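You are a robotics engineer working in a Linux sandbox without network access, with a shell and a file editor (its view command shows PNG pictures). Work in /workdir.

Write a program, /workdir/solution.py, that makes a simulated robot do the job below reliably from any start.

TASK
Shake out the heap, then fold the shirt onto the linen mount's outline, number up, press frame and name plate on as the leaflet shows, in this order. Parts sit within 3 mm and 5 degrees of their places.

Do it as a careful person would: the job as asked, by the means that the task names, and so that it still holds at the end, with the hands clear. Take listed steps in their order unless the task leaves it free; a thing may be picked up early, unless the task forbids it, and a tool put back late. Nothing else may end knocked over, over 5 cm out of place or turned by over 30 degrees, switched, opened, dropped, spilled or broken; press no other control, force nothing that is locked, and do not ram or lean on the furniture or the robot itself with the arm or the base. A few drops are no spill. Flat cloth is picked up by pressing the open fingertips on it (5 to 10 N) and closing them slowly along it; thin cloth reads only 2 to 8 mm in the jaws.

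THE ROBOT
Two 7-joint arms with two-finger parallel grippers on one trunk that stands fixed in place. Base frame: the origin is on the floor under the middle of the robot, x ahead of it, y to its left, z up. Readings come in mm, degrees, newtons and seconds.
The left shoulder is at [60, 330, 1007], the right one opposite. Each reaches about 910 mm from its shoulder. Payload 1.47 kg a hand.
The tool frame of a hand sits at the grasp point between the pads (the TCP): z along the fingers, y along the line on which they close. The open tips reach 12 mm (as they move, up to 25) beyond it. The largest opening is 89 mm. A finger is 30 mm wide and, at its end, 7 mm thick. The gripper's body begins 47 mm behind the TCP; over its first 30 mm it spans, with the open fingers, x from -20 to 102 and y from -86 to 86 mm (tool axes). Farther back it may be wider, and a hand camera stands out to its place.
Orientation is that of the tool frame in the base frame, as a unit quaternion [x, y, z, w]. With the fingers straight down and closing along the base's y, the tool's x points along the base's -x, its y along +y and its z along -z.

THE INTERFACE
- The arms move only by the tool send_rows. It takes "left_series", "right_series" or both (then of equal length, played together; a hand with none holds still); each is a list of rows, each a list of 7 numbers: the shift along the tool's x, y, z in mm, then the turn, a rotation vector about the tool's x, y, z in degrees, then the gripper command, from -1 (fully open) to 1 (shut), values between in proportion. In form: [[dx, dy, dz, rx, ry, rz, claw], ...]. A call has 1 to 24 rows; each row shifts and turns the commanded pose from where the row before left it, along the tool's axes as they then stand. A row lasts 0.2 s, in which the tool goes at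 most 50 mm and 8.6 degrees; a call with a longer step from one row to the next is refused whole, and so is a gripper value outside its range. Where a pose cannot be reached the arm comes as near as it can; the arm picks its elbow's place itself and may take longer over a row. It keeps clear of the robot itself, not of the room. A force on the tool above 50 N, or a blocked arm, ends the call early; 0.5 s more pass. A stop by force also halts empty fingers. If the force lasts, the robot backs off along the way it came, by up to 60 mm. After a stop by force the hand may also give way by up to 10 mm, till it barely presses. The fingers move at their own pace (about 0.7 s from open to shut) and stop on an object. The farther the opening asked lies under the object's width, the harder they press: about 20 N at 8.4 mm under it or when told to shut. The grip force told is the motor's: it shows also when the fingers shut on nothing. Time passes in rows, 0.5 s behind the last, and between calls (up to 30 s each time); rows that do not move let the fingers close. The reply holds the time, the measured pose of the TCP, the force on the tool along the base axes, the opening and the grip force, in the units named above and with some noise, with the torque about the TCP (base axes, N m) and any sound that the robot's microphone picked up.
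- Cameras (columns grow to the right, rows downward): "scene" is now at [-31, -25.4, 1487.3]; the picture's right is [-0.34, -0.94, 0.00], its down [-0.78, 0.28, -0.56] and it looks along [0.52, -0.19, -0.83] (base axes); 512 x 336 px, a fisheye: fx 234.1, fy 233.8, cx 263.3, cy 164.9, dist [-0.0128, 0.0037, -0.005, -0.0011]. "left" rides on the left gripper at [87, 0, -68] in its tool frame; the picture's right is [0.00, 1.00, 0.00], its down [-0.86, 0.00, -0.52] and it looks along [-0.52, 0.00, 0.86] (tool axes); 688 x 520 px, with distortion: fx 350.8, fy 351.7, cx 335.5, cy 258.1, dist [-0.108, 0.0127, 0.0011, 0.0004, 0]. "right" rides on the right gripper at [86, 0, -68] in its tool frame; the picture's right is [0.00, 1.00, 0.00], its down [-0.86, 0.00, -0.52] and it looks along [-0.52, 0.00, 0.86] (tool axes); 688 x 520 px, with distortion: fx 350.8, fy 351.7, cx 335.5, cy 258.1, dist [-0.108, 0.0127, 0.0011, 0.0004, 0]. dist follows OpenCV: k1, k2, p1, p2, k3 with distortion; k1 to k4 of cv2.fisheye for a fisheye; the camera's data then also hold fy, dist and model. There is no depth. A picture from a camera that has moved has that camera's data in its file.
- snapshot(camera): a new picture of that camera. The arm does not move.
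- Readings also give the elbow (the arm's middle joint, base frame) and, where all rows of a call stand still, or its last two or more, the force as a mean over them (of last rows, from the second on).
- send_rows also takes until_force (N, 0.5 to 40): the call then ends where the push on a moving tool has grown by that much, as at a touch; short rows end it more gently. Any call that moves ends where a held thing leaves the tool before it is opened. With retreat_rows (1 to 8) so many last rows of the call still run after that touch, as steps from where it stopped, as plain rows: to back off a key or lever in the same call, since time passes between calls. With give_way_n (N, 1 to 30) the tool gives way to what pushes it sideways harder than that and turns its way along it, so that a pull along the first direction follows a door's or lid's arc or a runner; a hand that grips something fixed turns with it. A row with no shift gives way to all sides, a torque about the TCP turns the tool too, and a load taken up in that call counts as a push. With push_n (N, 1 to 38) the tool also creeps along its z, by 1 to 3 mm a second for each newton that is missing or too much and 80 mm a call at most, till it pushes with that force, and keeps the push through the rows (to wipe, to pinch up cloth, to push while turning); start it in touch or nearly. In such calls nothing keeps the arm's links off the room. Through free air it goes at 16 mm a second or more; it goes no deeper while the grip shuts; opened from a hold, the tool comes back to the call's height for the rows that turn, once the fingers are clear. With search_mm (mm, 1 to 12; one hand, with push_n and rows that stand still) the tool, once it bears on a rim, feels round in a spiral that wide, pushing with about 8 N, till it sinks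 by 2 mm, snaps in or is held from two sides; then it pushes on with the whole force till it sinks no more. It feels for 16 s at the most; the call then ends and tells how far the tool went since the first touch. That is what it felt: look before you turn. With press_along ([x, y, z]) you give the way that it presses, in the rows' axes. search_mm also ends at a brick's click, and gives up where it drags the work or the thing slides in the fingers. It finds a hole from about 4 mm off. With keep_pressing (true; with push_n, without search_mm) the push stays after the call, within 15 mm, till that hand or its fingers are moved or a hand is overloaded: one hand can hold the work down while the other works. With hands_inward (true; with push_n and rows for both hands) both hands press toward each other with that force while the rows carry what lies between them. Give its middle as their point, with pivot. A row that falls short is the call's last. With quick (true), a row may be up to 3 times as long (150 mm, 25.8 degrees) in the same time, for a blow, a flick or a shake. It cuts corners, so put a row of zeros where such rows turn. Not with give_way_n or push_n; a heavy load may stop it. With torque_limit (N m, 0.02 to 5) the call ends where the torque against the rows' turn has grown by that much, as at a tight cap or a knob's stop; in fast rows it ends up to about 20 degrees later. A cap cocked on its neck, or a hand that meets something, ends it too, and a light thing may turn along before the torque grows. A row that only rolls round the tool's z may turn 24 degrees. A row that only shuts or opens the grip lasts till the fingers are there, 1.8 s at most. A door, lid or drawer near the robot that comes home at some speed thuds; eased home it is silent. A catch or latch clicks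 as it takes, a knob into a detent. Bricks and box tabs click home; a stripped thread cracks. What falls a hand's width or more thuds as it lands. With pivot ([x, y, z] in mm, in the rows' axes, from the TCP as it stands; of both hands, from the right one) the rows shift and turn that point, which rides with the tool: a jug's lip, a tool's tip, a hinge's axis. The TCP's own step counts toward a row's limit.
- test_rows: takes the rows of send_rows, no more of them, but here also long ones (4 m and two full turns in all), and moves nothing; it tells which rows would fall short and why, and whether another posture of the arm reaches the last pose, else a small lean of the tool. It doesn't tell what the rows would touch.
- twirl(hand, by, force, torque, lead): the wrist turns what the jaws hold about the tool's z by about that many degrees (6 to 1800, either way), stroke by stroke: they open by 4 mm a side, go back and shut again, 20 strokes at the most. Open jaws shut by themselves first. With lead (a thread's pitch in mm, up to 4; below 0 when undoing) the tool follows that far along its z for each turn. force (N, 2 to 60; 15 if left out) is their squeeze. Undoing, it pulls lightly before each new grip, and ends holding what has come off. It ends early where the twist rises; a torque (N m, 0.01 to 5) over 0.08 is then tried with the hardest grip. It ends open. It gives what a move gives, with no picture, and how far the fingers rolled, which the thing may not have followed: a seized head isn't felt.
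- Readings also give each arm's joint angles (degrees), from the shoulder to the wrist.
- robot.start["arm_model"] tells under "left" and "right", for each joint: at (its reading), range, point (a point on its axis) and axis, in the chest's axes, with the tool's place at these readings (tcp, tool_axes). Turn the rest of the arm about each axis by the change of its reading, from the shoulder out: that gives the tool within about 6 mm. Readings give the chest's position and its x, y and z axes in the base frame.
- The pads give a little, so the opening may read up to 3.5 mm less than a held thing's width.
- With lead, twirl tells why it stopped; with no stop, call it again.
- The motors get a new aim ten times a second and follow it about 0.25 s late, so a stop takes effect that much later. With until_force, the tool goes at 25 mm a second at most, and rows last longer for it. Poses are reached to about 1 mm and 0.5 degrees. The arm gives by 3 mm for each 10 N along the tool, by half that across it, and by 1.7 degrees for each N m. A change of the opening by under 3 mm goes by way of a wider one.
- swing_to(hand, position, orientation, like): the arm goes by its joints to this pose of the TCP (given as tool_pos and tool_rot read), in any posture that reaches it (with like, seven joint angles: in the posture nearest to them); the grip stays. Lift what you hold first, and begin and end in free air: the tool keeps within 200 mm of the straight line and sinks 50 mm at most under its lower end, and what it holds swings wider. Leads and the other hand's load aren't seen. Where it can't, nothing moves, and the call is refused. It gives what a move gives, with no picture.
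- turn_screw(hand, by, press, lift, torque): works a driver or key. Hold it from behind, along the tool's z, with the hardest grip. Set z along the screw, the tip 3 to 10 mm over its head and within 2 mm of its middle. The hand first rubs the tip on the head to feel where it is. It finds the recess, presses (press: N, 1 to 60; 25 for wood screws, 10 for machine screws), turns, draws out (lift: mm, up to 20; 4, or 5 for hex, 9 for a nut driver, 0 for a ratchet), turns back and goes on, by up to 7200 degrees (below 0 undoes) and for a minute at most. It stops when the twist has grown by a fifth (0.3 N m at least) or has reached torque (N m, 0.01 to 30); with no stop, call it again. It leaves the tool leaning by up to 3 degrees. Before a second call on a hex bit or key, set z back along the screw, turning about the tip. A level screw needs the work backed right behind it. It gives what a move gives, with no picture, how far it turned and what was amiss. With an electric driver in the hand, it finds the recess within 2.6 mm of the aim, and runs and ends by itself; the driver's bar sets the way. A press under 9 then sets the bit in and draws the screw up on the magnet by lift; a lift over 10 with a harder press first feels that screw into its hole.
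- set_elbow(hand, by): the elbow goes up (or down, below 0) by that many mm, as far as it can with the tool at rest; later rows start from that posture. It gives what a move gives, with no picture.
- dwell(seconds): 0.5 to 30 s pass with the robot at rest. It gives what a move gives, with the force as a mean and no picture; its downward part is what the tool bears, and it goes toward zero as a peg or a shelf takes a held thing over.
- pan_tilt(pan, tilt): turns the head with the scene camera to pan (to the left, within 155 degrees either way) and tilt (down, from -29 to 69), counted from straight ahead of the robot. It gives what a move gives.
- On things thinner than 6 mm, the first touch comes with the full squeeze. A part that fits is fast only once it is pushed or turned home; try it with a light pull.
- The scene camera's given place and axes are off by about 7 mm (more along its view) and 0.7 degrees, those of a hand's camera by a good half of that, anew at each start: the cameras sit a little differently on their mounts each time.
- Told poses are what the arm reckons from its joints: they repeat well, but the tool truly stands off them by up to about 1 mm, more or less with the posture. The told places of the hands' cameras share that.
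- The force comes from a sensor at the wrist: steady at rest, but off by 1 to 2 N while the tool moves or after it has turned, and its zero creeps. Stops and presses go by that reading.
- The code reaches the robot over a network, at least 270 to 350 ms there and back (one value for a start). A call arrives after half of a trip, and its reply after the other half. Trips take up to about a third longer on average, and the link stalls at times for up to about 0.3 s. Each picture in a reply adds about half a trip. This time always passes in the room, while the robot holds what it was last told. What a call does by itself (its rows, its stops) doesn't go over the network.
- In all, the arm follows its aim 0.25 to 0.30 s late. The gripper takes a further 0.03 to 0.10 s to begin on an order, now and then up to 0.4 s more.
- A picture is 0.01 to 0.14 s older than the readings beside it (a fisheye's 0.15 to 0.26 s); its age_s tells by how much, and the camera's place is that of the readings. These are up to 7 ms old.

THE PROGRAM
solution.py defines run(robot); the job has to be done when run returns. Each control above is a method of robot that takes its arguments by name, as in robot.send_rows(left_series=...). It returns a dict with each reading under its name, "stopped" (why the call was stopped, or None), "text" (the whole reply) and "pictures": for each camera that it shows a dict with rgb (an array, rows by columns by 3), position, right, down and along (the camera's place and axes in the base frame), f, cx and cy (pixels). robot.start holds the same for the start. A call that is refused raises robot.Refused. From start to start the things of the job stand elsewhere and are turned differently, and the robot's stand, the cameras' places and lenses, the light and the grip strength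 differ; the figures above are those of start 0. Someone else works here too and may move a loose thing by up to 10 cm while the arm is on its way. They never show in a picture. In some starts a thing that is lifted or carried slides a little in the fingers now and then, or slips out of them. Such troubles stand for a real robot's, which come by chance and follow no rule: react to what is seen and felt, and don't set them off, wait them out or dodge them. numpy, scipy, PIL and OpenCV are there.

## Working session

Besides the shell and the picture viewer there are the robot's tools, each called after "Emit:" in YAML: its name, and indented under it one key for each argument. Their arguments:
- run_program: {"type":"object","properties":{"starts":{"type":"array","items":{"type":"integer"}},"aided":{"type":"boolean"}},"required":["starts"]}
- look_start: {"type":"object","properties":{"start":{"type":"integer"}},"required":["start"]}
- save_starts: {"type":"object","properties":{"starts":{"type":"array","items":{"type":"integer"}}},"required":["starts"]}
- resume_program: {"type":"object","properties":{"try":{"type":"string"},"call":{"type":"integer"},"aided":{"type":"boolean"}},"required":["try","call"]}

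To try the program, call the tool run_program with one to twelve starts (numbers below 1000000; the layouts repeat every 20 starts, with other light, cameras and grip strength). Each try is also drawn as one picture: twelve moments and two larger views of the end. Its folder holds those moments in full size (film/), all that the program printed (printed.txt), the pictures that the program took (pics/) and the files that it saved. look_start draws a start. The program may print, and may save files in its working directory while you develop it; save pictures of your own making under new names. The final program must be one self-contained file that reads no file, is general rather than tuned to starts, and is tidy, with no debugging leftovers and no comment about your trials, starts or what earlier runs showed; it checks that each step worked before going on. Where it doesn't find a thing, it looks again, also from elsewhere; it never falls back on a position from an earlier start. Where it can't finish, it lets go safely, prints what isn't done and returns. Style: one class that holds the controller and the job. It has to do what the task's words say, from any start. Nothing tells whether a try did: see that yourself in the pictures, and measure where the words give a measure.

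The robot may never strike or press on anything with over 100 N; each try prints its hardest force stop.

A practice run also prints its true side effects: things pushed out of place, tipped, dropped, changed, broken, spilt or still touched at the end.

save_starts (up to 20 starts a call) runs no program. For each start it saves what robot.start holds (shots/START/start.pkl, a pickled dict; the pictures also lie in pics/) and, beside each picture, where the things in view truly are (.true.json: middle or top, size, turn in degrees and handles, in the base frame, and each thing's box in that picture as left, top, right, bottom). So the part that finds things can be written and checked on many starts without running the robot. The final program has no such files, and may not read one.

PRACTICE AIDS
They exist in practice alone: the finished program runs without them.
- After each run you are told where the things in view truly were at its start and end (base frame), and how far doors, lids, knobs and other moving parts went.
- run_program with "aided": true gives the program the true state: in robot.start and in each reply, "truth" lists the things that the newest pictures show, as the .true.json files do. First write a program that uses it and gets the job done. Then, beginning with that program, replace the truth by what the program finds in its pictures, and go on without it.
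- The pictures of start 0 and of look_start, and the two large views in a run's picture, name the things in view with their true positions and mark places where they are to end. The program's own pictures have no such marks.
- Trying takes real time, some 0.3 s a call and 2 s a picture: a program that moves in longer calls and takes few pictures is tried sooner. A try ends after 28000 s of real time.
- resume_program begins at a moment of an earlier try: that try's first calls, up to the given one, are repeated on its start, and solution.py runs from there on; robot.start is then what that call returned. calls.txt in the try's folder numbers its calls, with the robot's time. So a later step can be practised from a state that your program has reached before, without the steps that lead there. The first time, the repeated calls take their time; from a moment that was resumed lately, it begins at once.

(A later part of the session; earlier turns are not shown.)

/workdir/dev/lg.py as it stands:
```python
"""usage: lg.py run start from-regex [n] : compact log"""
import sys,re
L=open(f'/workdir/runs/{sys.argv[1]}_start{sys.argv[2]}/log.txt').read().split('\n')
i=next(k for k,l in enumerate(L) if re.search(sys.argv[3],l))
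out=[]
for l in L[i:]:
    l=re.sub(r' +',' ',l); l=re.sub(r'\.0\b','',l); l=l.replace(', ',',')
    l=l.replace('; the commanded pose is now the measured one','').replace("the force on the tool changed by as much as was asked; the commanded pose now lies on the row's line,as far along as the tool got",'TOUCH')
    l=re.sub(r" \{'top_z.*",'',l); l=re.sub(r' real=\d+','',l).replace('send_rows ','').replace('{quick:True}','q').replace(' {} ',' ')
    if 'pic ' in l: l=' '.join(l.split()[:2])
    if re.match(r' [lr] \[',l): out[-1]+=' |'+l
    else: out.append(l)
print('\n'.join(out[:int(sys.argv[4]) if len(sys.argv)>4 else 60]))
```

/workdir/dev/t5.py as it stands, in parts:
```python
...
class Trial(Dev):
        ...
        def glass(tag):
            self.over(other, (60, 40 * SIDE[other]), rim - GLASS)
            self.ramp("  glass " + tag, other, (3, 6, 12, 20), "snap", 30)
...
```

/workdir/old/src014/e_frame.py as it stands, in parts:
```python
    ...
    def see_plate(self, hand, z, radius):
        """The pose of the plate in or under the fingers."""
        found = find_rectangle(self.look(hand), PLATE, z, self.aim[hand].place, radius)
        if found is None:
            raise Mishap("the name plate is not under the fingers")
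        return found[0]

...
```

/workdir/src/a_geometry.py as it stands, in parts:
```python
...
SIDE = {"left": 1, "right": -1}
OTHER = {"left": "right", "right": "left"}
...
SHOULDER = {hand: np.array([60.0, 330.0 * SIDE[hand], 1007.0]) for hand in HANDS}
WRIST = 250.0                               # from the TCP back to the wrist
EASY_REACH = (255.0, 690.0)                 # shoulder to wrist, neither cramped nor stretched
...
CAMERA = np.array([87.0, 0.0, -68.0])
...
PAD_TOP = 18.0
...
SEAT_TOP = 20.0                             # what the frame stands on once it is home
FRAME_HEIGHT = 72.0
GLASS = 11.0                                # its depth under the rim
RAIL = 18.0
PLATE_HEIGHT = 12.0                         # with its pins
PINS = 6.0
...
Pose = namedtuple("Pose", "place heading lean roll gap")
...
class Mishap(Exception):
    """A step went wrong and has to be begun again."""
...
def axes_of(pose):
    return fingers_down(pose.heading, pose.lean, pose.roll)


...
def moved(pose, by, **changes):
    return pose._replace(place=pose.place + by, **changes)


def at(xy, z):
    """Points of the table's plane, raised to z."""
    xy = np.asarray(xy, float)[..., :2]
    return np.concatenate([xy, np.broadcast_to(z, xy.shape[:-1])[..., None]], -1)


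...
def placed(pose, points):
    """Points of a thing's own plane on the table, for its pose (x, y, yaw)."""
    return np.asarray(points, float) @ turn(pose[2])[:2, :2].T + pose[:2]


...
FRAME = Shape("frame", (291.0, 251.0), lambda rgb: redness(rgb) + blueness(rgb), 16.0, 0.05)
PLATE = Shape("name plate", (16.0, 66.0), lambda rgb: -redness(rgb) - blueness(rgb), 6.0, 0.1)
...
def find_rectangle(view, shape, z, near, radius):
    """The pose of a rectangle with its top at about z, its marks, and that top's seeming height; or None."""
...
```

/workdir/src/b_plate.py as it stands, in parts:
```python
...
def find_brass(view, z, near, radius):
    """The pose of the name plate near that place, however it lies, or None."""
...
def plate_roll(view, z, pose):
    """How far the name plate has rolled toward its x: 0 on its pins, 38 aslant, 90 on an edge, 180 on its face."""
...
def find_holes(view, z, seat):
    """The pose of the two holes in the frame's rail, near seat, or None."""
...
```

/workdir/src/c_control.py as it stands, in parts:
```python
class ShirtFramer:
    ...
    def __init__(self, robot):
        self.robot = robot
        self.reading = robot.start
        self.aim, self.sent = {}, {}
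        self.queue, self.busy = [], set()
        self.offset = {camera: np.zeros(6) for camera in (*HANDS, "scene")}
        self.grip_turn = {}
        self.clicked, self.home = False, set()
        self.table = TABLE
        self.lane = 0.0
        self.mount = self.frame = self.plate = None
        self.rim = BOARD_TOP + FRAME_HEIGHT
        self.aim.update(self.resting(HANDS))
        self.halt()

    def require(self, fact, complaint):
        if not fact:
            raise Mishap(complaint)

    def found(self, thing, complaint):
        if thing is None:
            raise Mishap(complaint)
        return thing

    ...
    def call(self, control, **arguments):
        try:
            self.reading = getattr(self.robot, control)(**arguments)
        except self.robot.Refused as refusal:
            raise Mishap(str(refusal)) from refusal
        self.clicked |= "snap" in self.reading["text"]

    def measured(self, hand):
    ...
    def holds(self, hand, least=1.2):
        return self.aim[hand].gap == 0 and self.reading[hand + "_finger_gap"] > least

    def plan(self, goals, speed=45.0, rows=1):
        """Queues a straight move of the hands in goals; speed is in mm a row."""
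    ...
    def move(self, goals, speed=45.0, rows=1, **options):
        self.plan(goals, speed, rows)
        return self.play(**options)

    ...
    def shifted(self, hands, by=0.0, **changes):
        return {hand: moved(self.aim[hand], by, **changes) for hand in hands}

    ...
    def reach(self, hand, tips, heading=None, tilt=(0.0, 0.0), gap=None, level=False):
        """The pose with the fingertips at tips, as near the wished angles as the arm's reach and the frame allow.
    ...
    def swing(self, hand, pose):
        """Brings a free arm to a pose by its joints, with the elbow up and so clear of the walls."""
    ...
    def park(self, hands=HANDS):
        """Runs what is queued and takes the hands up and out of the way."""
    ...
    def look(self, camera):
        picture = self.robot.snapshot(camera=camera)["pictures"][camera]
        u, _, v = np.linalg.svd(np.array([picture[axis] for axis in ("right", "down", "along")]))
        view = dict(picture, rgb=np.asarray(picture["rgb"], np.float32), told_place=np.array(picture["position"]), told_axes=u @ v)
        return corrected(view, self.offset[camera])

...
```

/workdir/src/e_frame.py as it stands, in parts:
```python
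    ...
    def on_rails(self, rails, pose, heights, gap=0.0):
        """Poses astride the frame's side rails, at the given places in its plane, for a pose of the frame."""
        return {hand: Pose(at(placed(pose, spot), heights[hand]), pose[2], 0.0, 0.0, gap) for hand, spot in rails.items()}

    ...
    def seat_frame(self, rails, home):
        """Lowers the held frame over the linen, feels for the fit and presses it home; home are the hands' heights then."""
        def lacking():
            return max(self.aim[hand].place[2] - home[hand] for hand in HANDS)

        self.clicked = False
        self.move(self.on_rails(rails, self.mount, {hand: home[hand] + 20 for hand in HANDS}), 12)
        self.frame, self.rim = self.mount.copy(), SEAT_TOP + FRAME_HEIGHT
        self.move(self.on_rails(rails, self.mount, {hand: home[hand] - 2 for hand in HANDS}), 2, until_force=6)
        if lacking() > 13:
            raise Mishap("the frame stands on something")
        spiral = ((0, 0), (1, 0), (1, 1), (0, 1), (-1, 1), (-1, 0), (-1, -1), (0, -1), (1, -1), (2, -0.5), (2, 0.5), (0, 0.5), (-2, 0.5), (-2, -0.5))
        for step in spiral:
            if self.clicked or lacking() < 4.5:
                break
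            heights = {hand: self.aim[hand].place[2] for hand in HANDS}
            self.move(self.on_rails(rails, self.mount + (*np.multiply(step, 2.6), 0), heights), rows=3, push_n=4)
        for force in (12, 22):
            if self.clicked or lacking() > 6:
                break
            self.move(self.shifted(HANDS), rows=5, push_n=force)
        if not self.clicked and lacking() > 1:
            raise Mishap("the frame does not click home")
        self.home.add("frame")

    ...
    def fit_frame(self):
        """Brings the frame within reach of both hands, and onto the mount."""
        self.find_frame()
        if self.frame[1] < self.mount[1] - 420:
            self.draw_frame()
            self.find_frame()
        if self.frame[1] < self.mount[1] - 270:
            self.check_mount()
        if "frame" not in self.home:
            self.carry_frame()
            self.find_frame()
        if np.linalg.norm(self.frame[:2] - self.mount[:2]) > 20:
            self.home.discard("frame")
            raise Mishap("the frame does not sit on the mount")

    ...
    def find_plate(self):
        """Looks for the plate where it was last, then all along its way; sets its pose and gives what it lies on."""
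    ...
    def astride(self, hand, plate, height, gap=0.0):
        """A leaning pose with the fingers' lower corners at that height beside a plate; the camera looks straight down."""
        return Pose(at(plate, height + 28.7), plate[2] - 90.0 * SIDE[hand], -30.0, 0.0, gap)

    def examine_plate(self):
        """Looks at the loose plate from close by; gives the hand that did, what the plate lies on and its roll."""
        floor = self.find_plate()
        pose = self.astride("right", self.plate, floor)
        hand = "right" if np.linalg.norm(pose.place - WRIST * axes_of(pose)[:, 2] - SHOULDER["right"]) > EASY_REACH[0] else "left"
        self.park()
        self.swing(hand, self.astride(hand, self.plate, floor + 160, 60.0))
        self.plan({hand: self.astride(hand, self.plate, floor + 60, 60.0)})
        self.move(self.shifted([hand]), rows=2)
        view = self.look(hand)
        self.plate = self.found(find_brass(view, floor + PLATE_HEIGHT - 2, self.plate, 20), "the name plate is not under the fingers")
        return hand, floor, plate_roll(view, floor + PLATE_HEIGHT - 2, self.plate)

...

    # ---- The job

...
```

```bash
cd /workdir; for f in runs/01[56]_start*/log.txt; do python3 - $f <<'EOF'
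import sys,re
L=open(sys.argv[1]).read().split('\n')
for i,l in enumerate(L):
    if '> roll_plate' in l:
        tr=[x for x in L[i-8:i] if 'true name' in x][-1].strip()[15:]
        out=[]
        for j in range(i+1,min(i+60,len(L))):
            if re.match(r' *(> (examine|find)|!)',L[j]): out.append(L[j].strip()[:40]); break
            if 'until_force' in L[j] or (j>3 and 'until_force' in L[j-3] and '#' in L[j]): out.append(re.sub(r' (e|q|el)\[[^]]*\]','',L[j+1].strip()).replace(', ',','))
        print(sys.argv[1][5:16],l.strip()[12:],tr,'\n     ',' | '.join(out)[:250])
EOF
done
```

```text
015_start60 (751.0,90.0)  [299.0, -318.0, 748.0] 268.0 90 [740.0, 756.0] 
      r [299,-303,762] h88 l25 r0 F[-0.3,-0.1,1.1] g75.6/0 | r [298,-303,764] h88 l25 r0 F[0.2,0.3,0.1] g66.0/24 | r [539,-49,762] h0 l-65 r0 F[0.0,-0.2,0.1] g66.0/24 | r [540,-50,933] h0 l-55 r0 F[0.4,0.0,-0.9] g79.7/0 | > examine_plate()
015_start61 (751.0,-38.0)  [370.0, -163.0, 745.0] 17.0 38 [736.0, 755.0] 
      r [374,-159,762] h18 l25 r0 F[0.2,0.0,0.7] g76.0/0 | r [375,-159,765] h17 l25 r-0 F[1.6,-0.8,2.5] g66.0/27 | r [538,-50,762] h0 l-65 r0 F[0.1,-0.3,0.4] g66.0/28 | r [540,-48,934] h-1 l-55 r0 F[-0.2,-0.2,-0.1] g80.3/0 | > examine_plate()
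015_start62 (751.0,90.0)  [467.0, -82.0, 748.0] 35.0 90 [740.0, 756.0] 
      r [481,-73,762] h36 l25 r0 F[-0.4,-0.5,0.9] g76.4/0 | r [482,-72,766] h36 l25 r0 F[-0.7,-0.5,2.7] g66.0/28 | r [540,-51,762] h0 l-65 r0 F[-0.1,-0.1,0.4] g66.0/28 | r [542,-51,934] h1 l-55 r0 F[-0.3,-0.2,0.3] g80.3/0 | > examine_plate()
015_start63 (751.0,180)  [289.0, -304.0, 746.0] -21.0 180 [740.0, 751.0] 
      r [289,-306,765] h-20 l25 r0 F[-0.3,1.9,-0.2] g76.0/0 | r [288,-307,768] h-20 l25 r-0 F[-0.3,-0.1,0.0] g65.9/28 | r [539,-49,762] h0 l-65 r0 F[-0.1,-0.1,0.3] g65.9/28 | r [541,-50,934] h-0 l-55 r0 F[0.4,0.6,0.4] g80.4/0 | > examine_plate()
015_start63 (751.0,-38.0)  [545.0, -52.0, 745.0] 0.0 38 [736.0, 755.0] 
      r [547,-47,762] h1 l25 r0 F[0.1,-0.2,0.9] g76.0/0 | r [547,-47,765] h1 l25 r-0 F[-0.1,-0.6,2.3] g65.9/28 | r [540,-51,760] h0 l-65 r0 F[0.4,0.2,0.7] g65.9/28 | r [542,-50,934] h-0 l-55 r0 F[0.2,0.0,-0.1] g80.4/0 | > examine_plate()
015_start64 (751.0,180)  [397.0, -170.0, 746.0] -3.0 180 [740.0, 751.0] 
      r [396,-167,762] h-2 l25 r0 F[-0.6,-0.3,0.5] g76.0/0 | r [396,-167,765] h-2 l25 r0 F[-0.5,-0.3,-0.1] g66.0/28 | r [539,-52,762] h0 l-65 r0 F[0.2,0.2,0.4] g66.0/28 | r [541,-51,934] h-0 l-55 r0 F[0.1,-0.2,-0.5] g80.0/0 | > examine_plate()
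015_start66 (751.0,180)  [300.0, -402.0, 757.0] -9.0 180 [751.0, 762.0] 
      r [300,-403,772] h-9 l25 r0 F[-0.1,0.5,0.5] g76.0/0 | r [299,-403,775] h-9 l25 r1 F[0.2,0.1,0.0] g66.1/28 | r [540,-151,764] h0 l-65 r0 F[0.2,0.1,0.5] g66.1/28 | r [541,-150,934] h-1 l-55 r0 F[0.5,0.3,-0.2] g80.5/0 | > examine_plate()
015_start67 (751.0,-38.0)  [364.0, -271.0, 745.0] 9.0 38 [736.0, 755.0] 
      r [369,-267,762] h9 l25 r0 F[-0.3,0.5,1.3] g76.3/0 | r [370,-268,764] h9 l25 r-0 F[0.0,-0.2,0.5] g66.0/28 | ! roll_plate: stopped in row 10 (right h
015_start67 (751.0,-90.0)  [367.0, -262.0, 748.0] 6.0 90 [740.0, 756.0] 
      r [371,-260,762] h6 l25 r0 F[0.4,0.1,0.7] g75.6/0 | r [371,-260,765] h6 l25 r-0 F[0.2,0.1,-0.1] g66.0/27 | r [540,-152,760] h0 l-65 r0 F[0.0,0.1,0.1] g66.0/28 | r [542,-152,933] h-0 l-55 r0 F[-1.1,-0.3,0.6] g80.3/0 | > examine_plate()
015_start68 (751.0,-90.0)  [485.0, -75.0, 748.0] -6.0 90 [740.0, 756.0] 
      r [490,-77,762] h-6 l25 r0 F[0.0,-0.2,0.5] g75.6/0 | r [490,-76,766] h-6 l25 r0 F[-0.6,0.3,2.6] g65.9/26 | r [539,-50,762] h0 l-65 r0 F[0.4,0.4,0.3] g65.9/25 | r [541,-51,934] h0 l-55 r0 F[-0.4,-0.1,-0.2] g79.9/0 | > examine_plate()
015_start68 (751.0,-38.0)  [570.0, -50.0, 745.0] -2.0 38 [736.0, 755.0] 
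      r [574,-49,762] h-2 l25 r0 F[-0.6,0.1,0.6] g76.0/0 | r [574,-50,765] h-2 l25 r-0 F[-0.3,-0.2,-0.1] g65.9/26 | r [540,-49,762] h0 l-65 r0 F[0.2,0.3,0.6] g65.9/26 | r [543,-50,935] h0 l-55 r0 F[-0.3,0.5,-0.1] g80.3/0 | > examine_plate()
015_start69 (751.0,90.0)  [301.0, -305.0, 758.0] 7.0 90 [740.0, 775.0] 
      r [316,-302,773] h7 l25 r0 F[0.0,0.8,1.0] g75.6/1 | r [316,-302,777] h7 l25 r0 F[-0.1,0.1,-0.5] g0.0/22 | ! roll_plate: stopped in row 5 (right ha
015_start70 (751.0,38.0)  [266.0, -434.0, 756.0] -20.0 38 [747.0, 766.0] 
      r [272,-437,773] h-20 l25 r0 F[0.1,0.1,0.9] g75.6/0 | r [272,-437,777] h-20 l25 r-0 F[-0.1,0.3,0.6] g65.9/28 | r [541,-51,766] h0 l-13 r0 F[0.0,-0.2,0.1] g65.9/28 | r [539,-52,930] h-0 l-15 r0 F[-0.2,0.0,-0.3] g80.0/0 | > examine_plate()
016_start74 (751.0,180)  [488.0, -181.0, 746.0] 4.0 180 [740.0, 751.0] 
      r [488,-177,762] h4 l25 r0 F[0.2,-0.3,0.4] g76.0/0 | r [488,-176,765] h4 l25 r-0 F[0.4,-0.2,0.0] g66.0/28 | r [439,-105,762] h0 l-65 r0 F[0.2,0.0,0.5] g66.0/28 | r [441,-105,934] h-0 l-55 r0 F[0.2,0.1,0.0] g80.0/0 | > examine_plate()
016_start74 (751.0,90.0)  [458.0, -105.0, 748.0] 0.0 90 [740.0, 756.0] 
      r [472,-101,762] h0 l25 r0 F[-0.3,-0.1,0.8] g76.4/0 | r [473,-102,765] h1 l25 r-0 F[0.0,0.1,0.0] g66.0/28 | r [439,-105,762] h0 l-65 r0 F[0.1,0.0,0.3] g66.0/28 | r [440,-105,933] h0 l-55 r0 F[0.3,-0.1,-0.2] g80.4/0 | > examine_plate()
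016_start75 (751.0,-38.0)  [302.0, -304.0, 745.0] -11.0 38 [736.0, 755.0] 
      r [308,-305,773] h-12 l25 r0 F[0.3,-0.4,0.8] g75.6/0 | r [310,-306,778] h-12 l25 r0 F[0.3,0.3,1.1] g0.0/23 | ! roll_plate: stopped in row 5 (right ha
016_start75 (751.0,-38.0)  [281.0, -280.0, 745.0] 37.0 38 [736.0, 755.0] 
      r [286,-277,762] h37 l25 r0 F[0.4,-0.3,1.9] g76.4/0 | r [286,-277,765] h37 l25 r0 F[0.4,0.2,0.0] g66.1/28 | r [440,-5,765] h0 l25 r0 F[-0.2,-0.1,0.3] g66.1/28 | r [439,-5,929] h-0 l25 r0 F[-0.1,0.5,-0.4] g79.5/0 | > examine_plate()
016_start75 (751.0,-38.0)  [434.0, -6.0, 745.0] -1.0 38 [736.0, 755.0] 
      r [426,-5,762] h-0 l-20 r0 F[0.0,-0.7,1.1] g75.6/0 | r [426,-5,764] h-0 l-20 r-0 F[0.0,-0.4,0.2] g66.1/28 | ! roll_plate: stopped in row 10 (right h
016_start75 (751.0,180)  [474.0, 0.0, 746.0] 18.0 180 [740.0, 751.0] 
      r [476,3,762] h18 l25 r0 F[-0.3,0.0,0.6] g76.4/0 | r [476,2,766] h17 l25 r0 F[-0.3,-0.5,2.4] g66.1/28 | r [440,-6,762] h0 l-65 r0 F[-0.9,0.1,0.6] g66.1/28 | r [441,-5,933] h0 l-55 r0 F[-0.7,0.1,-0.3] g80.1/0 | > examine_plate()
016_start75 (751.0,90.0)  [457.0, -6.0, 748.0] 0.0 90 [740.0, 756.0] 
      r [473,-5,762] h-0 l25 r0 F[0.0,-0.1,0.5] g75.9/0 | r [473,-6,765] h-0 l25 r0 F[-0.2,0.0,0.1] g66.1/28 | r [440,-5,762] h0 l-65 r0 F[-0.3,0.2,0.5] g66.1/28 | r [442,-4,934] h0 l-55 r0 F[-0.2,0.0,-0.1] g80.1/0 | > examine_plate()
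016_start76 (751.0,90.0)  [359.0, -150.0, 748.0] -5.0 90 [740.0, 756.0] 
      r [376,-149,772] h-5 l25 r0 F[-0.3,0.5,0.9] g76.4/0 | r [377,-149,777] h-5 l25 r1 F[1.8,1.7,4.9] g0.0/22 | ! roll_plate: the fingers missed the nam
016_start76 (751.0,90.0)  [357.0, -154.0, 748.0] -5.0 90 [740.0, 756.0] 
      r [374,-152,773] h-4 l25 r0 F[-0.1,0.0,0.7] g76.0/1 | r [374,-154,777] h-4 l25 r0 F[1.0,-0.8,3.3] g0.0/22 | ! roll_plate: the fingers missed the nam
016_start76 (751.0,90.0)  [355.0, -155.0, 748.0] -5.0 90 [740.0, 756.0] 
      r [371,-154,772] h-5 l25 r0 F[0.0,0.0,0.6] g76.4/0 | r [372,-155,778] h-5 l25 r0 F[2.4,-1.8,6.0] g0.0/22 | ! roll_plate: the fingers missed the nam
016_start77 (751.0,38.0)  [513.0, -74.0, 745.0] 4.0 38 [736.0, 755.0] 
      r [521,-76,761] h3 l25 r0 F[-0.2,-0.2,0.2] g76.2/0 | r [521,-75,765] h3 l25 r0 F[0.0,0.0,0.0] g65.9/21 | r [440,-4,766] h0 l-13 r0 F[0.0,0.0,0.1] g65.9/21 | r [439,-5,930] h0 l-15 r0 F[-0.3,-0.4,0.5] g79.9/0 | > examine_plate()
016_start80 (751.0,-38.0)  [484.0, -76.0, 745.0] -8.0 38 [736.0, 755.0] 
      r [472,-73,760] h-8 l-20 r0 F[0.2,0.5,0.9] g76.0/0 | r [473,-74,764] h-8 l-20 r-0 F[0.2,0.1,0.1] g65.9/25 | r [440,-6,767] h0 l22 r0 F[0.4,0.0,0.0] g65.9/26 | r [439,-7,931] h0 l20 r0 F[-0.1,-0.2,0.0] g79.6/0 | > examine_plate()
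016_start82 (751.0,38.0)  [395.0, -167.0, 745.0] 8.0 38 [736.0, 755.0] 
      r [402,-166,762] h8 l25 r0 F[-0.1,0.1,0.6] g75.5/1 | r [402,-166,765] h8 l25 r-0 F[0.1,-0.1,0.0] g66.0/28 | ! roll_plate: stopped in row 13 (right h
016_start82 (751.0,38.0)  [415.0, -76.0, 745.0] 4.0 38 [736.0, 755.0] 
      r [423,-75,762] h4 l25 r0 F[0.2,-0.2,0.5] g76.5/0 | r [423,-75,765] h4 l25 r-0 F[-0.1,1.5,2.3] g66.0/28 | r [440,-5,767] h0 l-13 r0 F[-0.2,-0.3,0.2] g66.0/28 | r [439,-7,929] h-0 l-15 r0 F[-0.1,-0.1,-0.4] g79.6/0 | > examine_plate()
016_start83 (751.0,180)  [492.0, -80.0, 746.0] -6.0 180 [740.0, 751.0] 
      r [494,-76,762] h-6 l25 r0 F[-0.1,-0.2,0.5] g75.6/0 | r [494,-76,765] h-6 l25 r0 F[-0.2,0.1,0.0] g66.1/26 | r [440,-6,762] h0 l-65 r0 F[0.0,0.1,0.8] g66.1/27 | r [441,-6,934] h-1 l-55 r0 F[0.1,0.0,-0.2] g80.2/0 | > examine_plate()
016_start83 (751.0,90.0)  [458.0, -7.0, 748.0] 2.0 90 [740.0, 756.0] 
      r [473,-4,761] h2 l25 r0 F[-0.1,-0.2,0.9] g76.0/0 | r [473,-4,764] h2 l25 r0 F[0.1,-0.1,-0.2] g66.1/27 | r [439,-6,762] h0 l-65 r0 F[-0.1,0.0,0.4] g66.1/27 | r [441,-7,934] h0 l-55 r0 F[0.5,0.7,0.6] g80.6/0 | > examine_plate()
```

```bash
cd /workdir; cp -r src old/src016; cat > /tmp/edit.py <<'EOF'
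s=open('src/c_control.py').read()
s=s.replace('''        self.clicked, self.home = False, set()
''','''        self.clicks = 0                     # catches heard to snap, less those heard to pop
        self.framed = self.cramped = False
''')
s=s.replace('''        self.clicked |= "snap" in self.reading["text"]
''','''        sounds = self.reading["text"].partition("heard:")[2].partition("\\n")[0]
        self.clicks += sounds.count("snap") - sounds.count("pop")
''')
open('src/c_control.py','w').write(s)

s=open('src/e_frame.py').read()
s=s.replace('''        self.clicked = False
        self.move(self.on_rails(rails, self.mount, {hand: home[hand] + 20''','''        self.clicks = 0
        self.move(self.on_rails(rails, self.mount, {hand: home[hand] + 20''')
s=s.replace("if self.clicked or lacking()","if self.clicks or lacking()").replace("if not self.clicked and lacking()","if not self.clicks and lacking()")
s=s.replace('self.home.add("frame")','self.framed = True').replace('if "frame" not in self.home:','if not self.framed:').replace('self.home.discard("frame")','self.framed = False')
a=s.index('    def examine_plate'); b=s.index('    # ---- The job')
new='''    def see_plate(self, hand, floor):
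        """Takes the plate's pose from a close picture, straight from above; gives how far it has rolled."""
        pose = self.astride(hand, self.plate, floor + 60, 60.0)
        pose = moved(pose, -at(axes_of(pose) @ CAMERA, 0.0))
        if self.aim[hand].place[2] > pose.place[2] + 50:
            self.swing(hand, moved(pose, 100 * Z))
        self.plan({hand: pose})
        self.move(self.shifted([hand]), rows=2)
        view, top = self.look(hand), floor + PLATE_HEIGHT - 2
        self.plate = self.found(find_brass(view, top, self.plate, 20), "the name plate is not where it was expected")
        return plate_roll(view, top, self.plate)

    def feel_down(self, hand, depth):
        self.require(self.move(self.shifted([hand], -depth * Z), 3, until_force=2.5), "nothing is felt under the hand")

    def grip_plate(self, hand, pose, width, rises):
        """Feels down beside the plate, then rises by steps till the fingers close on just its width."""
        self.move({hand: pose}, 15)
        self.feel_down(hand, 45)
        for rise in rises:
            self.plan(self.shifted([hand], gap=pose.gap), rows=2)
            self.plan(self.shifted([hand], rise * Z), rows=2)
            self.plan(self.shifted([hand], gap=0.0), rows=3)
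            self.move(self.shifted([hand]), rows=3)
            if not self.holds(hand, width + 1):
                break
        if not self.holds(hand, width - 8) or self.holds(hand, width + 1):
            self.cramped = not self.cramped
            raise Mishap("the fingers missed the name plate")
        self.cramped = False

    def shift_plate(self, hand, floor, roll):
        """Sets a toppled or hemmed-in plate down on the free table; held by its ends, it is rolled on toward its pins."""
        place = np.array([440.0, self.mount[1] - 255, 0.0])
        if roll and self.cramped:
            self.grip_plate(hand, self.astride(hand, self.plate, floor + 20, 36.0), PLATE.size[0] + 4, [0.7])
            end = self.astride(hand, place, self.table + 30)
        else:
            first, last = {180: (25, -65), 90: (25, -65), 38: (25, -13), 0: (25, 25), -38: (-20, 22), -90: (-20, 45)}[roll]
            if first < 0 and self.plate[0] < 360:
                first = last = 25
            ahead = 19.5 * np.sin(np.radians(first)) - {180: 8.0, 90: -5.5}.get(roll, 1.0) * np.cos(np.radians(first))
            grip = Pose(at(placed(self.plate, (ahead, 0)), floor + 45), self.plate[2], first, 0.0, 76.0)
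            hand, end = "left" if self.plate[1] > 150 else "right", Pose(at(place, self.table + 62), 0.0, last, 0.0, 0.0)
            self.park()
            self.swing(hand, moved(grip, 130 * Z))
            self.grip_plate(hand, grip, PLATE.size[1] + 2, [3.0])
        width = self.reading[hand + "_finger_gap"]
        self.plan(self.shifted([hand], 28 * Z), 10)
        self.plan({hand: self.aim[hand]._replace(place=at(place, self.aim[hand].place[2]), heading=end.heading)}, 30)
        self.plate = place
        self.move({hand: end}, 20)
        self.feel_down(hand, 50)
        self.plan(self.shifted([hand], gap=width + 2), rows=2)
        self.plan(self.shifted([hand], gap=width + 14), rows=3)
        self.plan(self.shifted([hand], 40 * Z), 10)
        self.park()

    def pick_plate(self):
        """Makes sure that the plate stands on its pins and grips it above them; gives the hand and what it stood on."""
        for _ in range(7):
            floor = self.find_plate()
            pose = self.astride("right", self.plate, floor)
            arm = pose.place - WRIST * axes_of(pose)[:, 2] - SHOULDER["right"]
            hand = "right" if np.linalg.norm(arm) > EASY_REACH[0] else "left"
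            self.park()
            roll = self.see_plate(hand, floor)
            if roll == 0 and not (self.cramped and floor < self.table + PAD_TOP):
                self.grip_plate(hand, self.astride(hand, self.plate, floor + 20, 34.0), PLATE.size[0], (PINS, 1.2, 1.2, 3.6, 5.2))
                return hand, floor
            self.shift_plate(hand, floor, roll)
        raise Mishap("the name plate does not stand on its pins")

    def carry_plate(self, hand, floor, seat):
        """Carries the plate to the frame, low over the table so that it has not far to fall."""
        rim = self.table + self.rim
        self.move(self.shifted([hand], 12 * Z), 3)
        if self.plate[1] < seat[1] - 270:
            self.plan({hand: self.astride(hand, self.plate + (90 * (self.plate[0] < 330), 60, 0), floor + 18)}, 30)
            self.move({hand: self.astride(hand, seat + (90, -230, 0), floor + 18)}, 30)
            self.plate = seat + (70, -170, 0)
            self.plan({hand: self.astride(hand, seat + (50, -200, 0), rim + 16)}, 30)
        else:
            self.plan({hand: self.astride(hand, self.plate, rim + 16)}, 15)
        self.move({hand: self.astride(hand, seat + (40, 45 * SIDE[hand], 0), rim + 16)}, 30)
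        self.plate = seat

    def aim_plate(self, hand, seat):
        """Sees the held plate and its holes in one picture, and gives the place that brings them together."""
        rim = self.table + self.rim
        beside = np.array([*placed(seat, (40, 45 * SIDE[hand])), seat[2]])
        self.plan({hand: self.astride(hand, beside, rim + 16)}, 25)
        self.move(self.shifted([hand]), rows=3)
        view = self.look(hand)
        held = self.found(find_rectangle(view, PLATE, rim + 16 + PLATE_HEIGHT - PINS, beside, 20), "the name plate is not seen in the fingers")
        holes = self.found(find_holes(view, rim, seat), "the frame's holes are not seen")
        return np.array([*holes[:2], seat[2]]) + beside - held[0]

    def push_down(self, hand, force, **options):
        self.move(self.shifted([hand]), rows=3, push_n=force, press_along=(-axes_of(self.aim[hand])[2]).tolist(), **options)

    def seat_plate(self, hand, seat):
        """Feels the held plate's pins into their holes in the near rail, too lightly to tip the frame."""
        rim, clicks = self.table + self.rim, self.clicks

        def sunk():
            return self.clicks > clicks or self.aim[hand].place[2] < self.astride(hand, seat, rim + PINS / 2).place[2]

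        for _ in range(3):
            target = self.aim_plate(hand, seat)
            self.plan({hand: self.astride(hand, target, rim + 16)}, 15)
            self.plan({hand: self.astride(hand, target, rim + PINS + 4)}, 5)
            self.move(self.shifted([hand]), rows=2)
            self.move(self.shifted([hand], -14 * Z), 1.5, until_force=2)
            if not sunk():
                self.push_down(hand, 6, search_mm=4)
            if sunk():
                return
            self.plan(self.shifted([hand], 10 * Z), 5)
        self.move({hand: self.astride(hand, seat + (60, 0, 0), rim + 18)}, 15)
        raise Mishap("the name plate's pins do not find their holes")

    def press_plate(self, hand, seat):
        """Presses on the plate with shut fingers while the other hand holds the frame down by its glass."""
        other, rim = OTHER[hand], self.table + self.rim
        hold = self.reach(other, at(placed(self.frame, (60, 40 * SIDE[other])), rim - GLASS + 8), tilt=(0, 15 * SIDE[other]), gap=0.0)
        self.swing(other, moved(hold, 110 * Z))
        self.move({other: hold} | self.shifted([hand], gap=0.0), 15)
        self.feel_down(other, 22)
        self.push_down(other, 15, keep_pressing=True)
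        for force in (12, 22):
            self.move(self.shifted([hand], -18 * Z), 2, until_force=force)
            flush = self.aim[hand].place[2] < self.astride(hand, seat, rim + PINS + 1).place[2]
            self.move(self.shifted([hand], 8 * Z))
            if self.clicks >= 2:
                break
        self.move(self.shifted([other], 30 * Z), 10)
        self.park([other])
        self.require(self.clicks >= 2 or flush, "the name plate does not click home")

    def fit_plate(self):
        """Carries the name plate to the frame's near rail and presses it on."""
        self.rim = SEAT_TOP + FRAME_HEIGHT
        seat = np.array([*placed(self.frame, ((RAIL - FRAME.size[0] - 1) / 2, 0)), self.frame[2]])
        hand, floor = self.pick_plate()
        self.carry_plate(hand, floor, seat)
        self.seat_plate(hand, seat)
        self.plan(self.shifted([hand], gap=30.0), rows=3)
        self.move(self.shifted([hand], 16 * Z), 8)
        if self.clicks < 2:
            self.press_plate(hand, seat)
        self.see_plate(hand, self.table + self.rim - PINS)
        self.require(np.linalg.norm(self.plate[:2] - seat[:2]) < 6, "the name plate is not at its place")
        self.park()

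'''
s=s[:a]+new+s[b:]
open('src/e_frame.py','w').write(s)
EOF
python3 /tmp/edit.py; grep -n "clicked\|self.home" src/*.py; grep -E "> (find_frame|seat_frame|carry_frame|draw_frame)|! |true glazed" runs/014_start53/log.txt | cut -c1-160 | uniq | tail -22; ls runs/014_start53/*frame*png | head
```

```text
  > find_frame() 
        true glazed box frame [389.0, -210.0, 776.0] 4.0 0 [740.0, 812.0]
  > carry_frame() 
   > seat_frame({left:[-60.0, 116.5],right:[60.0, -116.5]},{left:846.0,right:846.0}) 
    ! seat_frame: the frame does not click home
   ! carry_frame: the frame does not click home
  ! fit_frame: the frame does not click home
  > find_frame() 
        true glazed box frame [303.0, -92.0, 786.0] 0.0 5 [740.0, 833.0]
    ! locate: the frame is not found
   ! find_frame: the frame is not found
  ! fit_frame: the frame is not found
  > find_frame() 
        true glazed box frame [303.0, -92.0, 786.0] 0.0 5 [740.0, 833.0]
    ! locate: the frame is not found
   ! find_frame: the frame is not found
  ! fit_frame: the frame is not found
  > find_frame() 
        true glazed box frame [303.0, -92.0, 786.0] 0.0 5 [740.0, 833.0]
    ! locate: the frame is not found
   ! find_frame: the frame is not found
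  ! fit_frame: the frame is not found
runs/014_start53/p137_find_frame_r.png
runs/014_start53/p151_find_frame_l.png
runs/014_start53/p197_find_frame_l.png
runs/014_start53/p199_find_frame_l.png
runs/014_start53/p202_find_frame_r.png
runs/014_start53/p204_find_frame_r.png
runs/014_start53/p206_find_frame_r.png
runs/014_start53/p207_find_frame_r.png
runs/014_start53/p208_find_frame_r.png
runs/014_start53/p214_find_frame_l.png
```

```bash
cd /workdir; python3 dev/lg.py 014 53 "> carry_frame" 75 | sed -e 's/ q\[[^]]*\] el\[[^]]*\]//g' | grep -v swing_to | cut -c1-230; python3 - <<'EOF'
import cv2,numpy as np
ims=[cv2.imread(f'/workdir/runs/014_start53/{n}.png') for n in ('p151_find_frame_l','p199_find_frame_l')]
cv2.imwrite('/tmp/a.png',np.hstack(ims))
EOF
```

```text
 > carry_frame() 
 > grip_rails({left:[-60,116.5],right:[60,-116.5]}) 
 #162 2 t=427.8 | l [324,-96,959] h4 l0 r0 e[1.5,0.7,1.4] F[-0.4,-0.9,0] g44.9/0
 #164 2 t=432.4 | r [457,-321,957] h4 l0 r0 e[-0.8,-0.7,0.1] F[0.1,0,0] g45.2/0
 #165 5 t=434.2 | l [322,-96,849] h4 l0 r0 e[0.1,0,-0.5] F[-0.6,-0.7,0.4] g44.9/0 | r [459,-320,850] h4 l0 r0 e[0.8,1.2,0.6] F[0,0.1,0] g45.2/0
 #166 16 {until_force:3} t=437.2 | l [323,-97,824] h4 l0 r0 e[0.2,-0.5,20.4] F[-0.3,0.2,0.2] g44.9/0
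 TEXT stopped in row 11 (left hand): TOUCH
 #167 1 t=438.2 | l [322,-96,824] h4 l0 r0 e[-0.8,0.8,-0.4] F[-0.5,-0.1,0.1] g44.9/0
 #168 16 {until_force:3} t=441.1 | r [459,-320,824] h4 l0 r0 e[0.8,1,20.8] F[-0.2,-0.1,0.7] g45.2/0
 TEXT stopped in row 11 (right hand): TOUCH
 #169 1 t=442.2 | r [458,-320,824] h4 l0 r0 e[-0.5,0.3,-0.3] F[-0.3,-0.2,0.7] g45.2/0
 #170 6 t=444.7 | l [323,-97,826] h4 l0 r0 e[0.2,-0.2,1.3] F[-1.1,0.1,2.5] g17.9/28 | r [459,-320,826] h4 l0 r0 e[0.6,0.4,1.6] F[-0.6,0.5,2.2] g17.9/28
 < grip_rails = {left:824.2,right:824.6}
 #171 12 t=447.9 | l [249,25,908] h-0 l0 r0 e[0.2,0.9,0.2] F[1,0.7,-1.9] g17.9/28 | r [367,-210,907] h-0 l0 r0 e[-0.1,-0.1,-1.2] F[-0.7,-1,-3.3] g17.9/28
 > seat_frame({left:[-60,116.5],right:[60,-116.5]},{left:846,right:846}) 
 #172 4 t=449.6 | l [250,25,866] h-0 l0 r0 e[0.3,1.2,0] F[0.4,1.2,-1.7] g17.9/28 | r [367,-210,864] h-0 l0 r0 e[-0,0,-1.5] F[-0.6,-1.1,-3.5] g17.9/28
 #173 11 {until_force:6} t=452.3 | l [249,24,851] h-0 l0 r0 e[0.1,0.5,7.1] F[0.4,1.6,-2.2] g17.9/28 | r [368,-210,851] h-0 l0 r0 e[0.5,-0.3,7.1] F[-0.3,-1.5,-3] g17.9/27
 TEXT stopped in row 9 (left hand): TOUCH
 #174 3 {push_n:4} t=453.7 | l [249,24,851] h-0 l0 r0 e[0,0.2,-0.4] F[0.2,3.3,-0.1] g17.9/28 | r [368,-211,847] h-0 l0 r0 e[0.4,-0.6,-4] F[0.9,-4.3,-1.6] g17.9/28
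 #175 3 {push_n:4} t=455.2 | l [251,24,851] h-0 l0 r0 e[-0.9,-0,-0.1] F[-2.7,6.1,2.2] g17.9/28 | r [370,-211,845] h-0 l0 r0 e[-0.3,-0.6,-2.3] F[0.2,-5.2,-1.6] g17.9/28
 #176 3 {push_n:4} t=456.6 | l [252,26,851] h-0 l0 r0 e[0.1,0.2,0.2] F[-1,4.9,-0.6] g17.9/28 | r [370,-208,844] h-0 l0 r0 e[0.1,-0.4,-0.8] F[0.8,-7.2,-0.9] g17.9/28
 #177 3 {push_n:4} t=458.1 | l [250,27,851] h-0 l0 r0 e[0.8,0.8,0.1] F[0.2,7.4,0.2] g17.9/29 | r [368,-208,843] h-0 l0 r0 e[0.6,0.1,-0.8] F[2.3,-7.5,-1.3] g17.9/28
 #178 3 {push_n:4} t=459.5 | l [247,27,851] h-0 l0 r0 e[0.1,0.4,0.1] F[0.4,7,0.2] g17.9/28 | r [365,-208,842] h-0 l0 r0 e[0.3,-0.5,-1.7] F[1.8,-8.1,-0.9] g17.9/28
 #179 3 {push_n:4} t=460.9 | l [246,25,851] h-0 l0 r0 e[-0.7,1.5,-0.3] F[-0.7,9.1,-0.9] g17.9/28 | r [365,-210,840] h-0 l0 r0 e[-0.1,0.6,-1.3] F[1.8,-7.3,-0.9] g17.9/28
 #180 3 {push_n:4} t=462.3 | l [246,22,851] h-0 l0 r0 e[-0.1,0.5,0] F[-1.8,10.3,-0.3] g17.9/28 | r [365,-213,839] h-0 l0 r0 e[-0.1,0.1,-1.2] F[1.9,-8.2,-1.4] g18.5/28
 #181 3 {push_n:4} t=463.8 | l [248,20,851] h-0 l0 r0 e[-1.2,-0.8,0.1] F[-3.2,8.7,-0.2] g17.9/28 | r [367,-213,838] h-0 l0 r0 e[-0.1,-0.6,-1.2] F[0.5,-9,-0.2] g18.5/28
 #182 3 {push_n:4} t=465.2 | l [252,21,851] h-0 l0 r0 e[-0.2,0.2,-0.1] F[-4.5,9.7,0.6] g17.9/28 | r [370,-213,837] h-0 l0 r0 e[0.5,-0.1,-1.2] F[2,-9.6,-1] g18.5/28
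 #183 3 {push_n:4} t=466.6 | l [255,22,851] h-0 l0 r0 e[0.3,-0.4,0.1] F[-4.3,10.4,1.1] g17.9/28 | r [372,-213,835] h-0 l0 r0 e[-0.3,-1.1,-1.6] F[2.5,-10.1,-1.7] g18.5/28
 #184 3 {push_n:4} t=468.1 | l [255,25,851] h-0 l0 r0 e[0.4,-0.4,0.3] F[-2.5,8.7,0.3] g17.9/28 | r [373,-210,834] h-0 l0 r0 e[0.5,-0.7,-0.9] F[2.3,-11.9,0.6] g18.5/28
 #185 3 {push_n:4} t=469.5 | l [250,26,851] h-0 l0 r0 e[0.6,1,-0.2] F[-0.7,11,0.8] g17.9/28 | r [368,-208,834] h-0 l0 r0 e[0.9,0.5,-0.4] F[3.7,-11,-1.4] g18.5/28
 #186 3 {push_n:4} t=471 | l [244,26,851] h-0 l0 r0 e[0.4,0.6,0.3] F[-1.6,11,0.5] g17.9/28 | r [362,-209,833] h-0 l0 r0 e[0.1,-0.2,-0.9] F[4.3,-12.1,-1.1] g18.5/28
 #187 3 {push_n:4} t=472.4 | l [243,24,851] h-0 l0 r0 e[-0.6,1.1,-0.3] F[-1.7,12,-0.6] g17.9/28 | r [362,-210,832] h-0 l0 r0 e[-0.4,1.1,-0.9] F[2.9,-10.2,-1] g18.5/28
 #188 5 {push_n:12} t=474.2 | l [243,22,851] h-0 l0 r-0 e[-0.1,-1.6,-0.1] F[-3.6,13.4,7.8] g18.5/27 | r [362,-212,827] h-0 l-0 r0 e[0.2,-1.1,-5] F[-2,-15.2,11.2] g18.9/28
 #189 5 {push_n:22} t=476 | l [243,22,851] h-0 l-0 r-0 e[0.1,-0.1,-0.1] F[-6.4,17.2,16] g18.5/28 | r [362,-212,827] h-0 l-0 r0 e[0.2,0,0] F[-4.5,-16.5,18.8] g18.9/28
 ! seat_frame: the frame does not click home
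 ! carry_frame: the frame does not click home
 ! fit_frame: the frame does not click home
 > set_down() 
 #190 22 {until_force:5} t=477.2 | l [244,22,850] h-0 l-0 r-0 e[0.5,-0.1,129.7] F[1,0.9,-3] g18.5/28 | r [363,-212,827] h-0 l-0 r0 e[1.1,-0.1,130.5] F[-0.7,-1.1,-1.5] g18.5/29
 TEXT stopped in row 2 (right hand): TOUCH
 > open_up((left,right)) 
 #191 8 t=480.1 | l [244,22,970] h-0 l0 r-0 e[-0.1,0.3,0] F[0.6,-0.3,0.2] g44.9/0 | r [361,-211,969] h-0 l0 r-0 e[-1.9,0.4,-0.6] F[0.1,0.1,0.1] g45.2/0
 #193 2 t=483.4 | l [400,322,1120] h90 l0 r0 e[0.4,-0.4,0.2] F[0.9,0.6,0.5] g88.8/0
 #195 2 t=486.9 | r [400,-477,1120] h-90 l0 r0 e[0,0.6,0] F[0.9,0.4,0.1] g88.8/0
 > fit_frame() 
 > find_frame() 
 > locate((frame,(291,251),<lambda>,16,0.1),92,([308.3,-93.3,-0.5],(400,-93.3),(400,-268.3),(400,-443.3),(400,-618.3),(400,-793.3),(400,-968.3))) 
pic p197_find_frame_l
 true glazed box frame [303,-92,786] 0 5 [740,833]
 true name plate [240,-520,757] 5 0 [751,763]
 true box frame board [383,-508,748] 5 0 [740,757]
pic p199_find_frame_l
 true glazed box frame [303,-92,786] 0 5 [740,833]
 true name plate [240,-520,757] 5 0 [751,763]
 true box frame board [383,-508,748] 5 0 [740,757]
pic p202_find_frame_r
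 true glazed box frame [303,-92,786] 0 5 [740,833]
 true name plate [240,-520,757] 5 0 [751,763]
 true linen mount [380,149,759] 0 0 [752,767]
pic p204_find_frame_r
 true glazed box frame [303,-92,786] 0 5 [740,833]
 true name plate [240,-520,757] 5 0 [751,763]
 true box frame board [383,-508,748] 5 0 [740,757]
 true linen mount [380,149,759] 0 0 [752,767]
```

View /tmp/a.png

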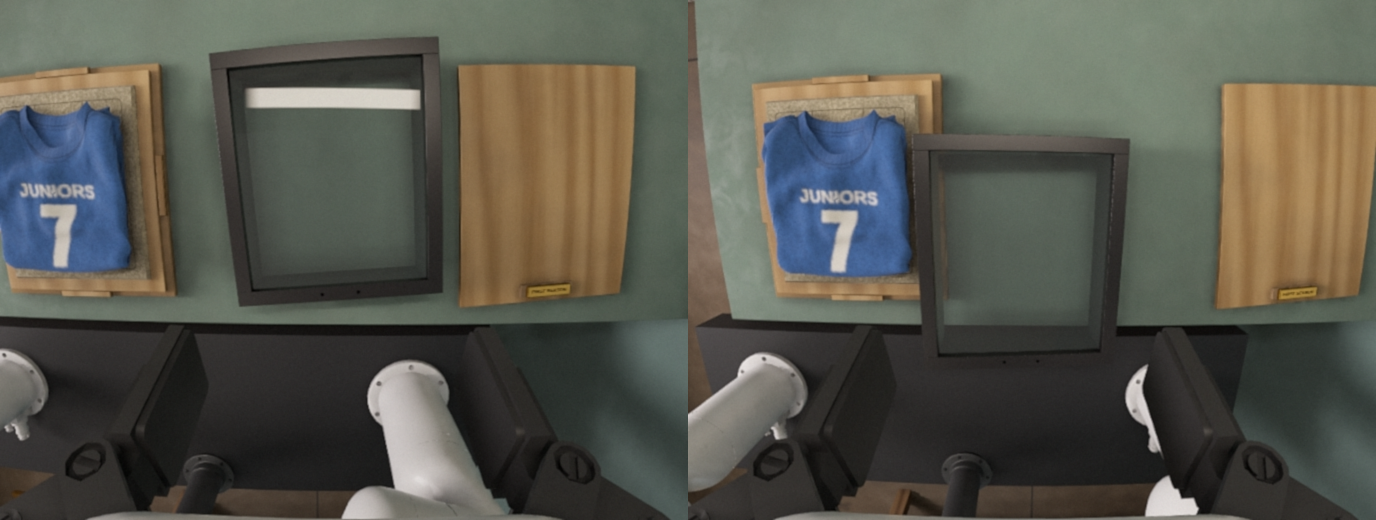

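```bash
cd /workdir; python3 dev/sheet.py /tmp/a.png 4 1.7 $(for p in 46/p090 46/p097 47/p110 47/p119 48/p135 48/p145 47/p053 48/p091; do ls runs/014_start${p}_*.pkl; done); cat dev/tv.py
```

```text
import sys, pickle, glob, json, time
exec(open('/workdir/src/a_geometry.py').read())
def mkview(pic, offset=np.zeros(6)):
    u,_,v=np.linalg.svd(np.array([pic["right"],pic["down"],pic["along"]],float))
    return corrected(dict(pic, rgb=np.asarray(pic["rgb"],np.float32), told_place=np.array(pic["position"],float), told_axes=u@v), offset)
def ld(f):
    d=pickle.load(open(f,'rb')); return mkview(d['pic']), d.get('state')
def tr(st,name):
    for t in st.get('truth') or []:
        if t['name']==name: return t
exec(open('/workdir/src/b_cloth.py').read())
def shirt(st):
    t=tr(st,'blue team shirt'); return None if t is None else np.array(t['own_corners']+[t['neck']])
def topimg(col):
    return np.ascontiguousarray(np.nan_to_num(col)[::-1,::-1,::-1].astype(np.uint8))
def pix(P,xy,cell=2.0):
    return (int(round((P[-1,-1,1]-xy[1])/cell)),int(round((P[-1,-1,0]-xy[0])/cell)))
def sheet(ims,out,cols):
    H=max(i.shape[0] for i in ims);W=max(i.shape[1] for i in ims)
    g=np.zeros((-(-len(ims)//cols)*H,cols*W,3),np.uint8)
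    for k,i in enumerate(ims): g[k//cols*H:k//cols*H+i.shape[0],k%cols*W:k%cols*W+i.shape[1]]=i
    cv2.imwrite(out,g)
```

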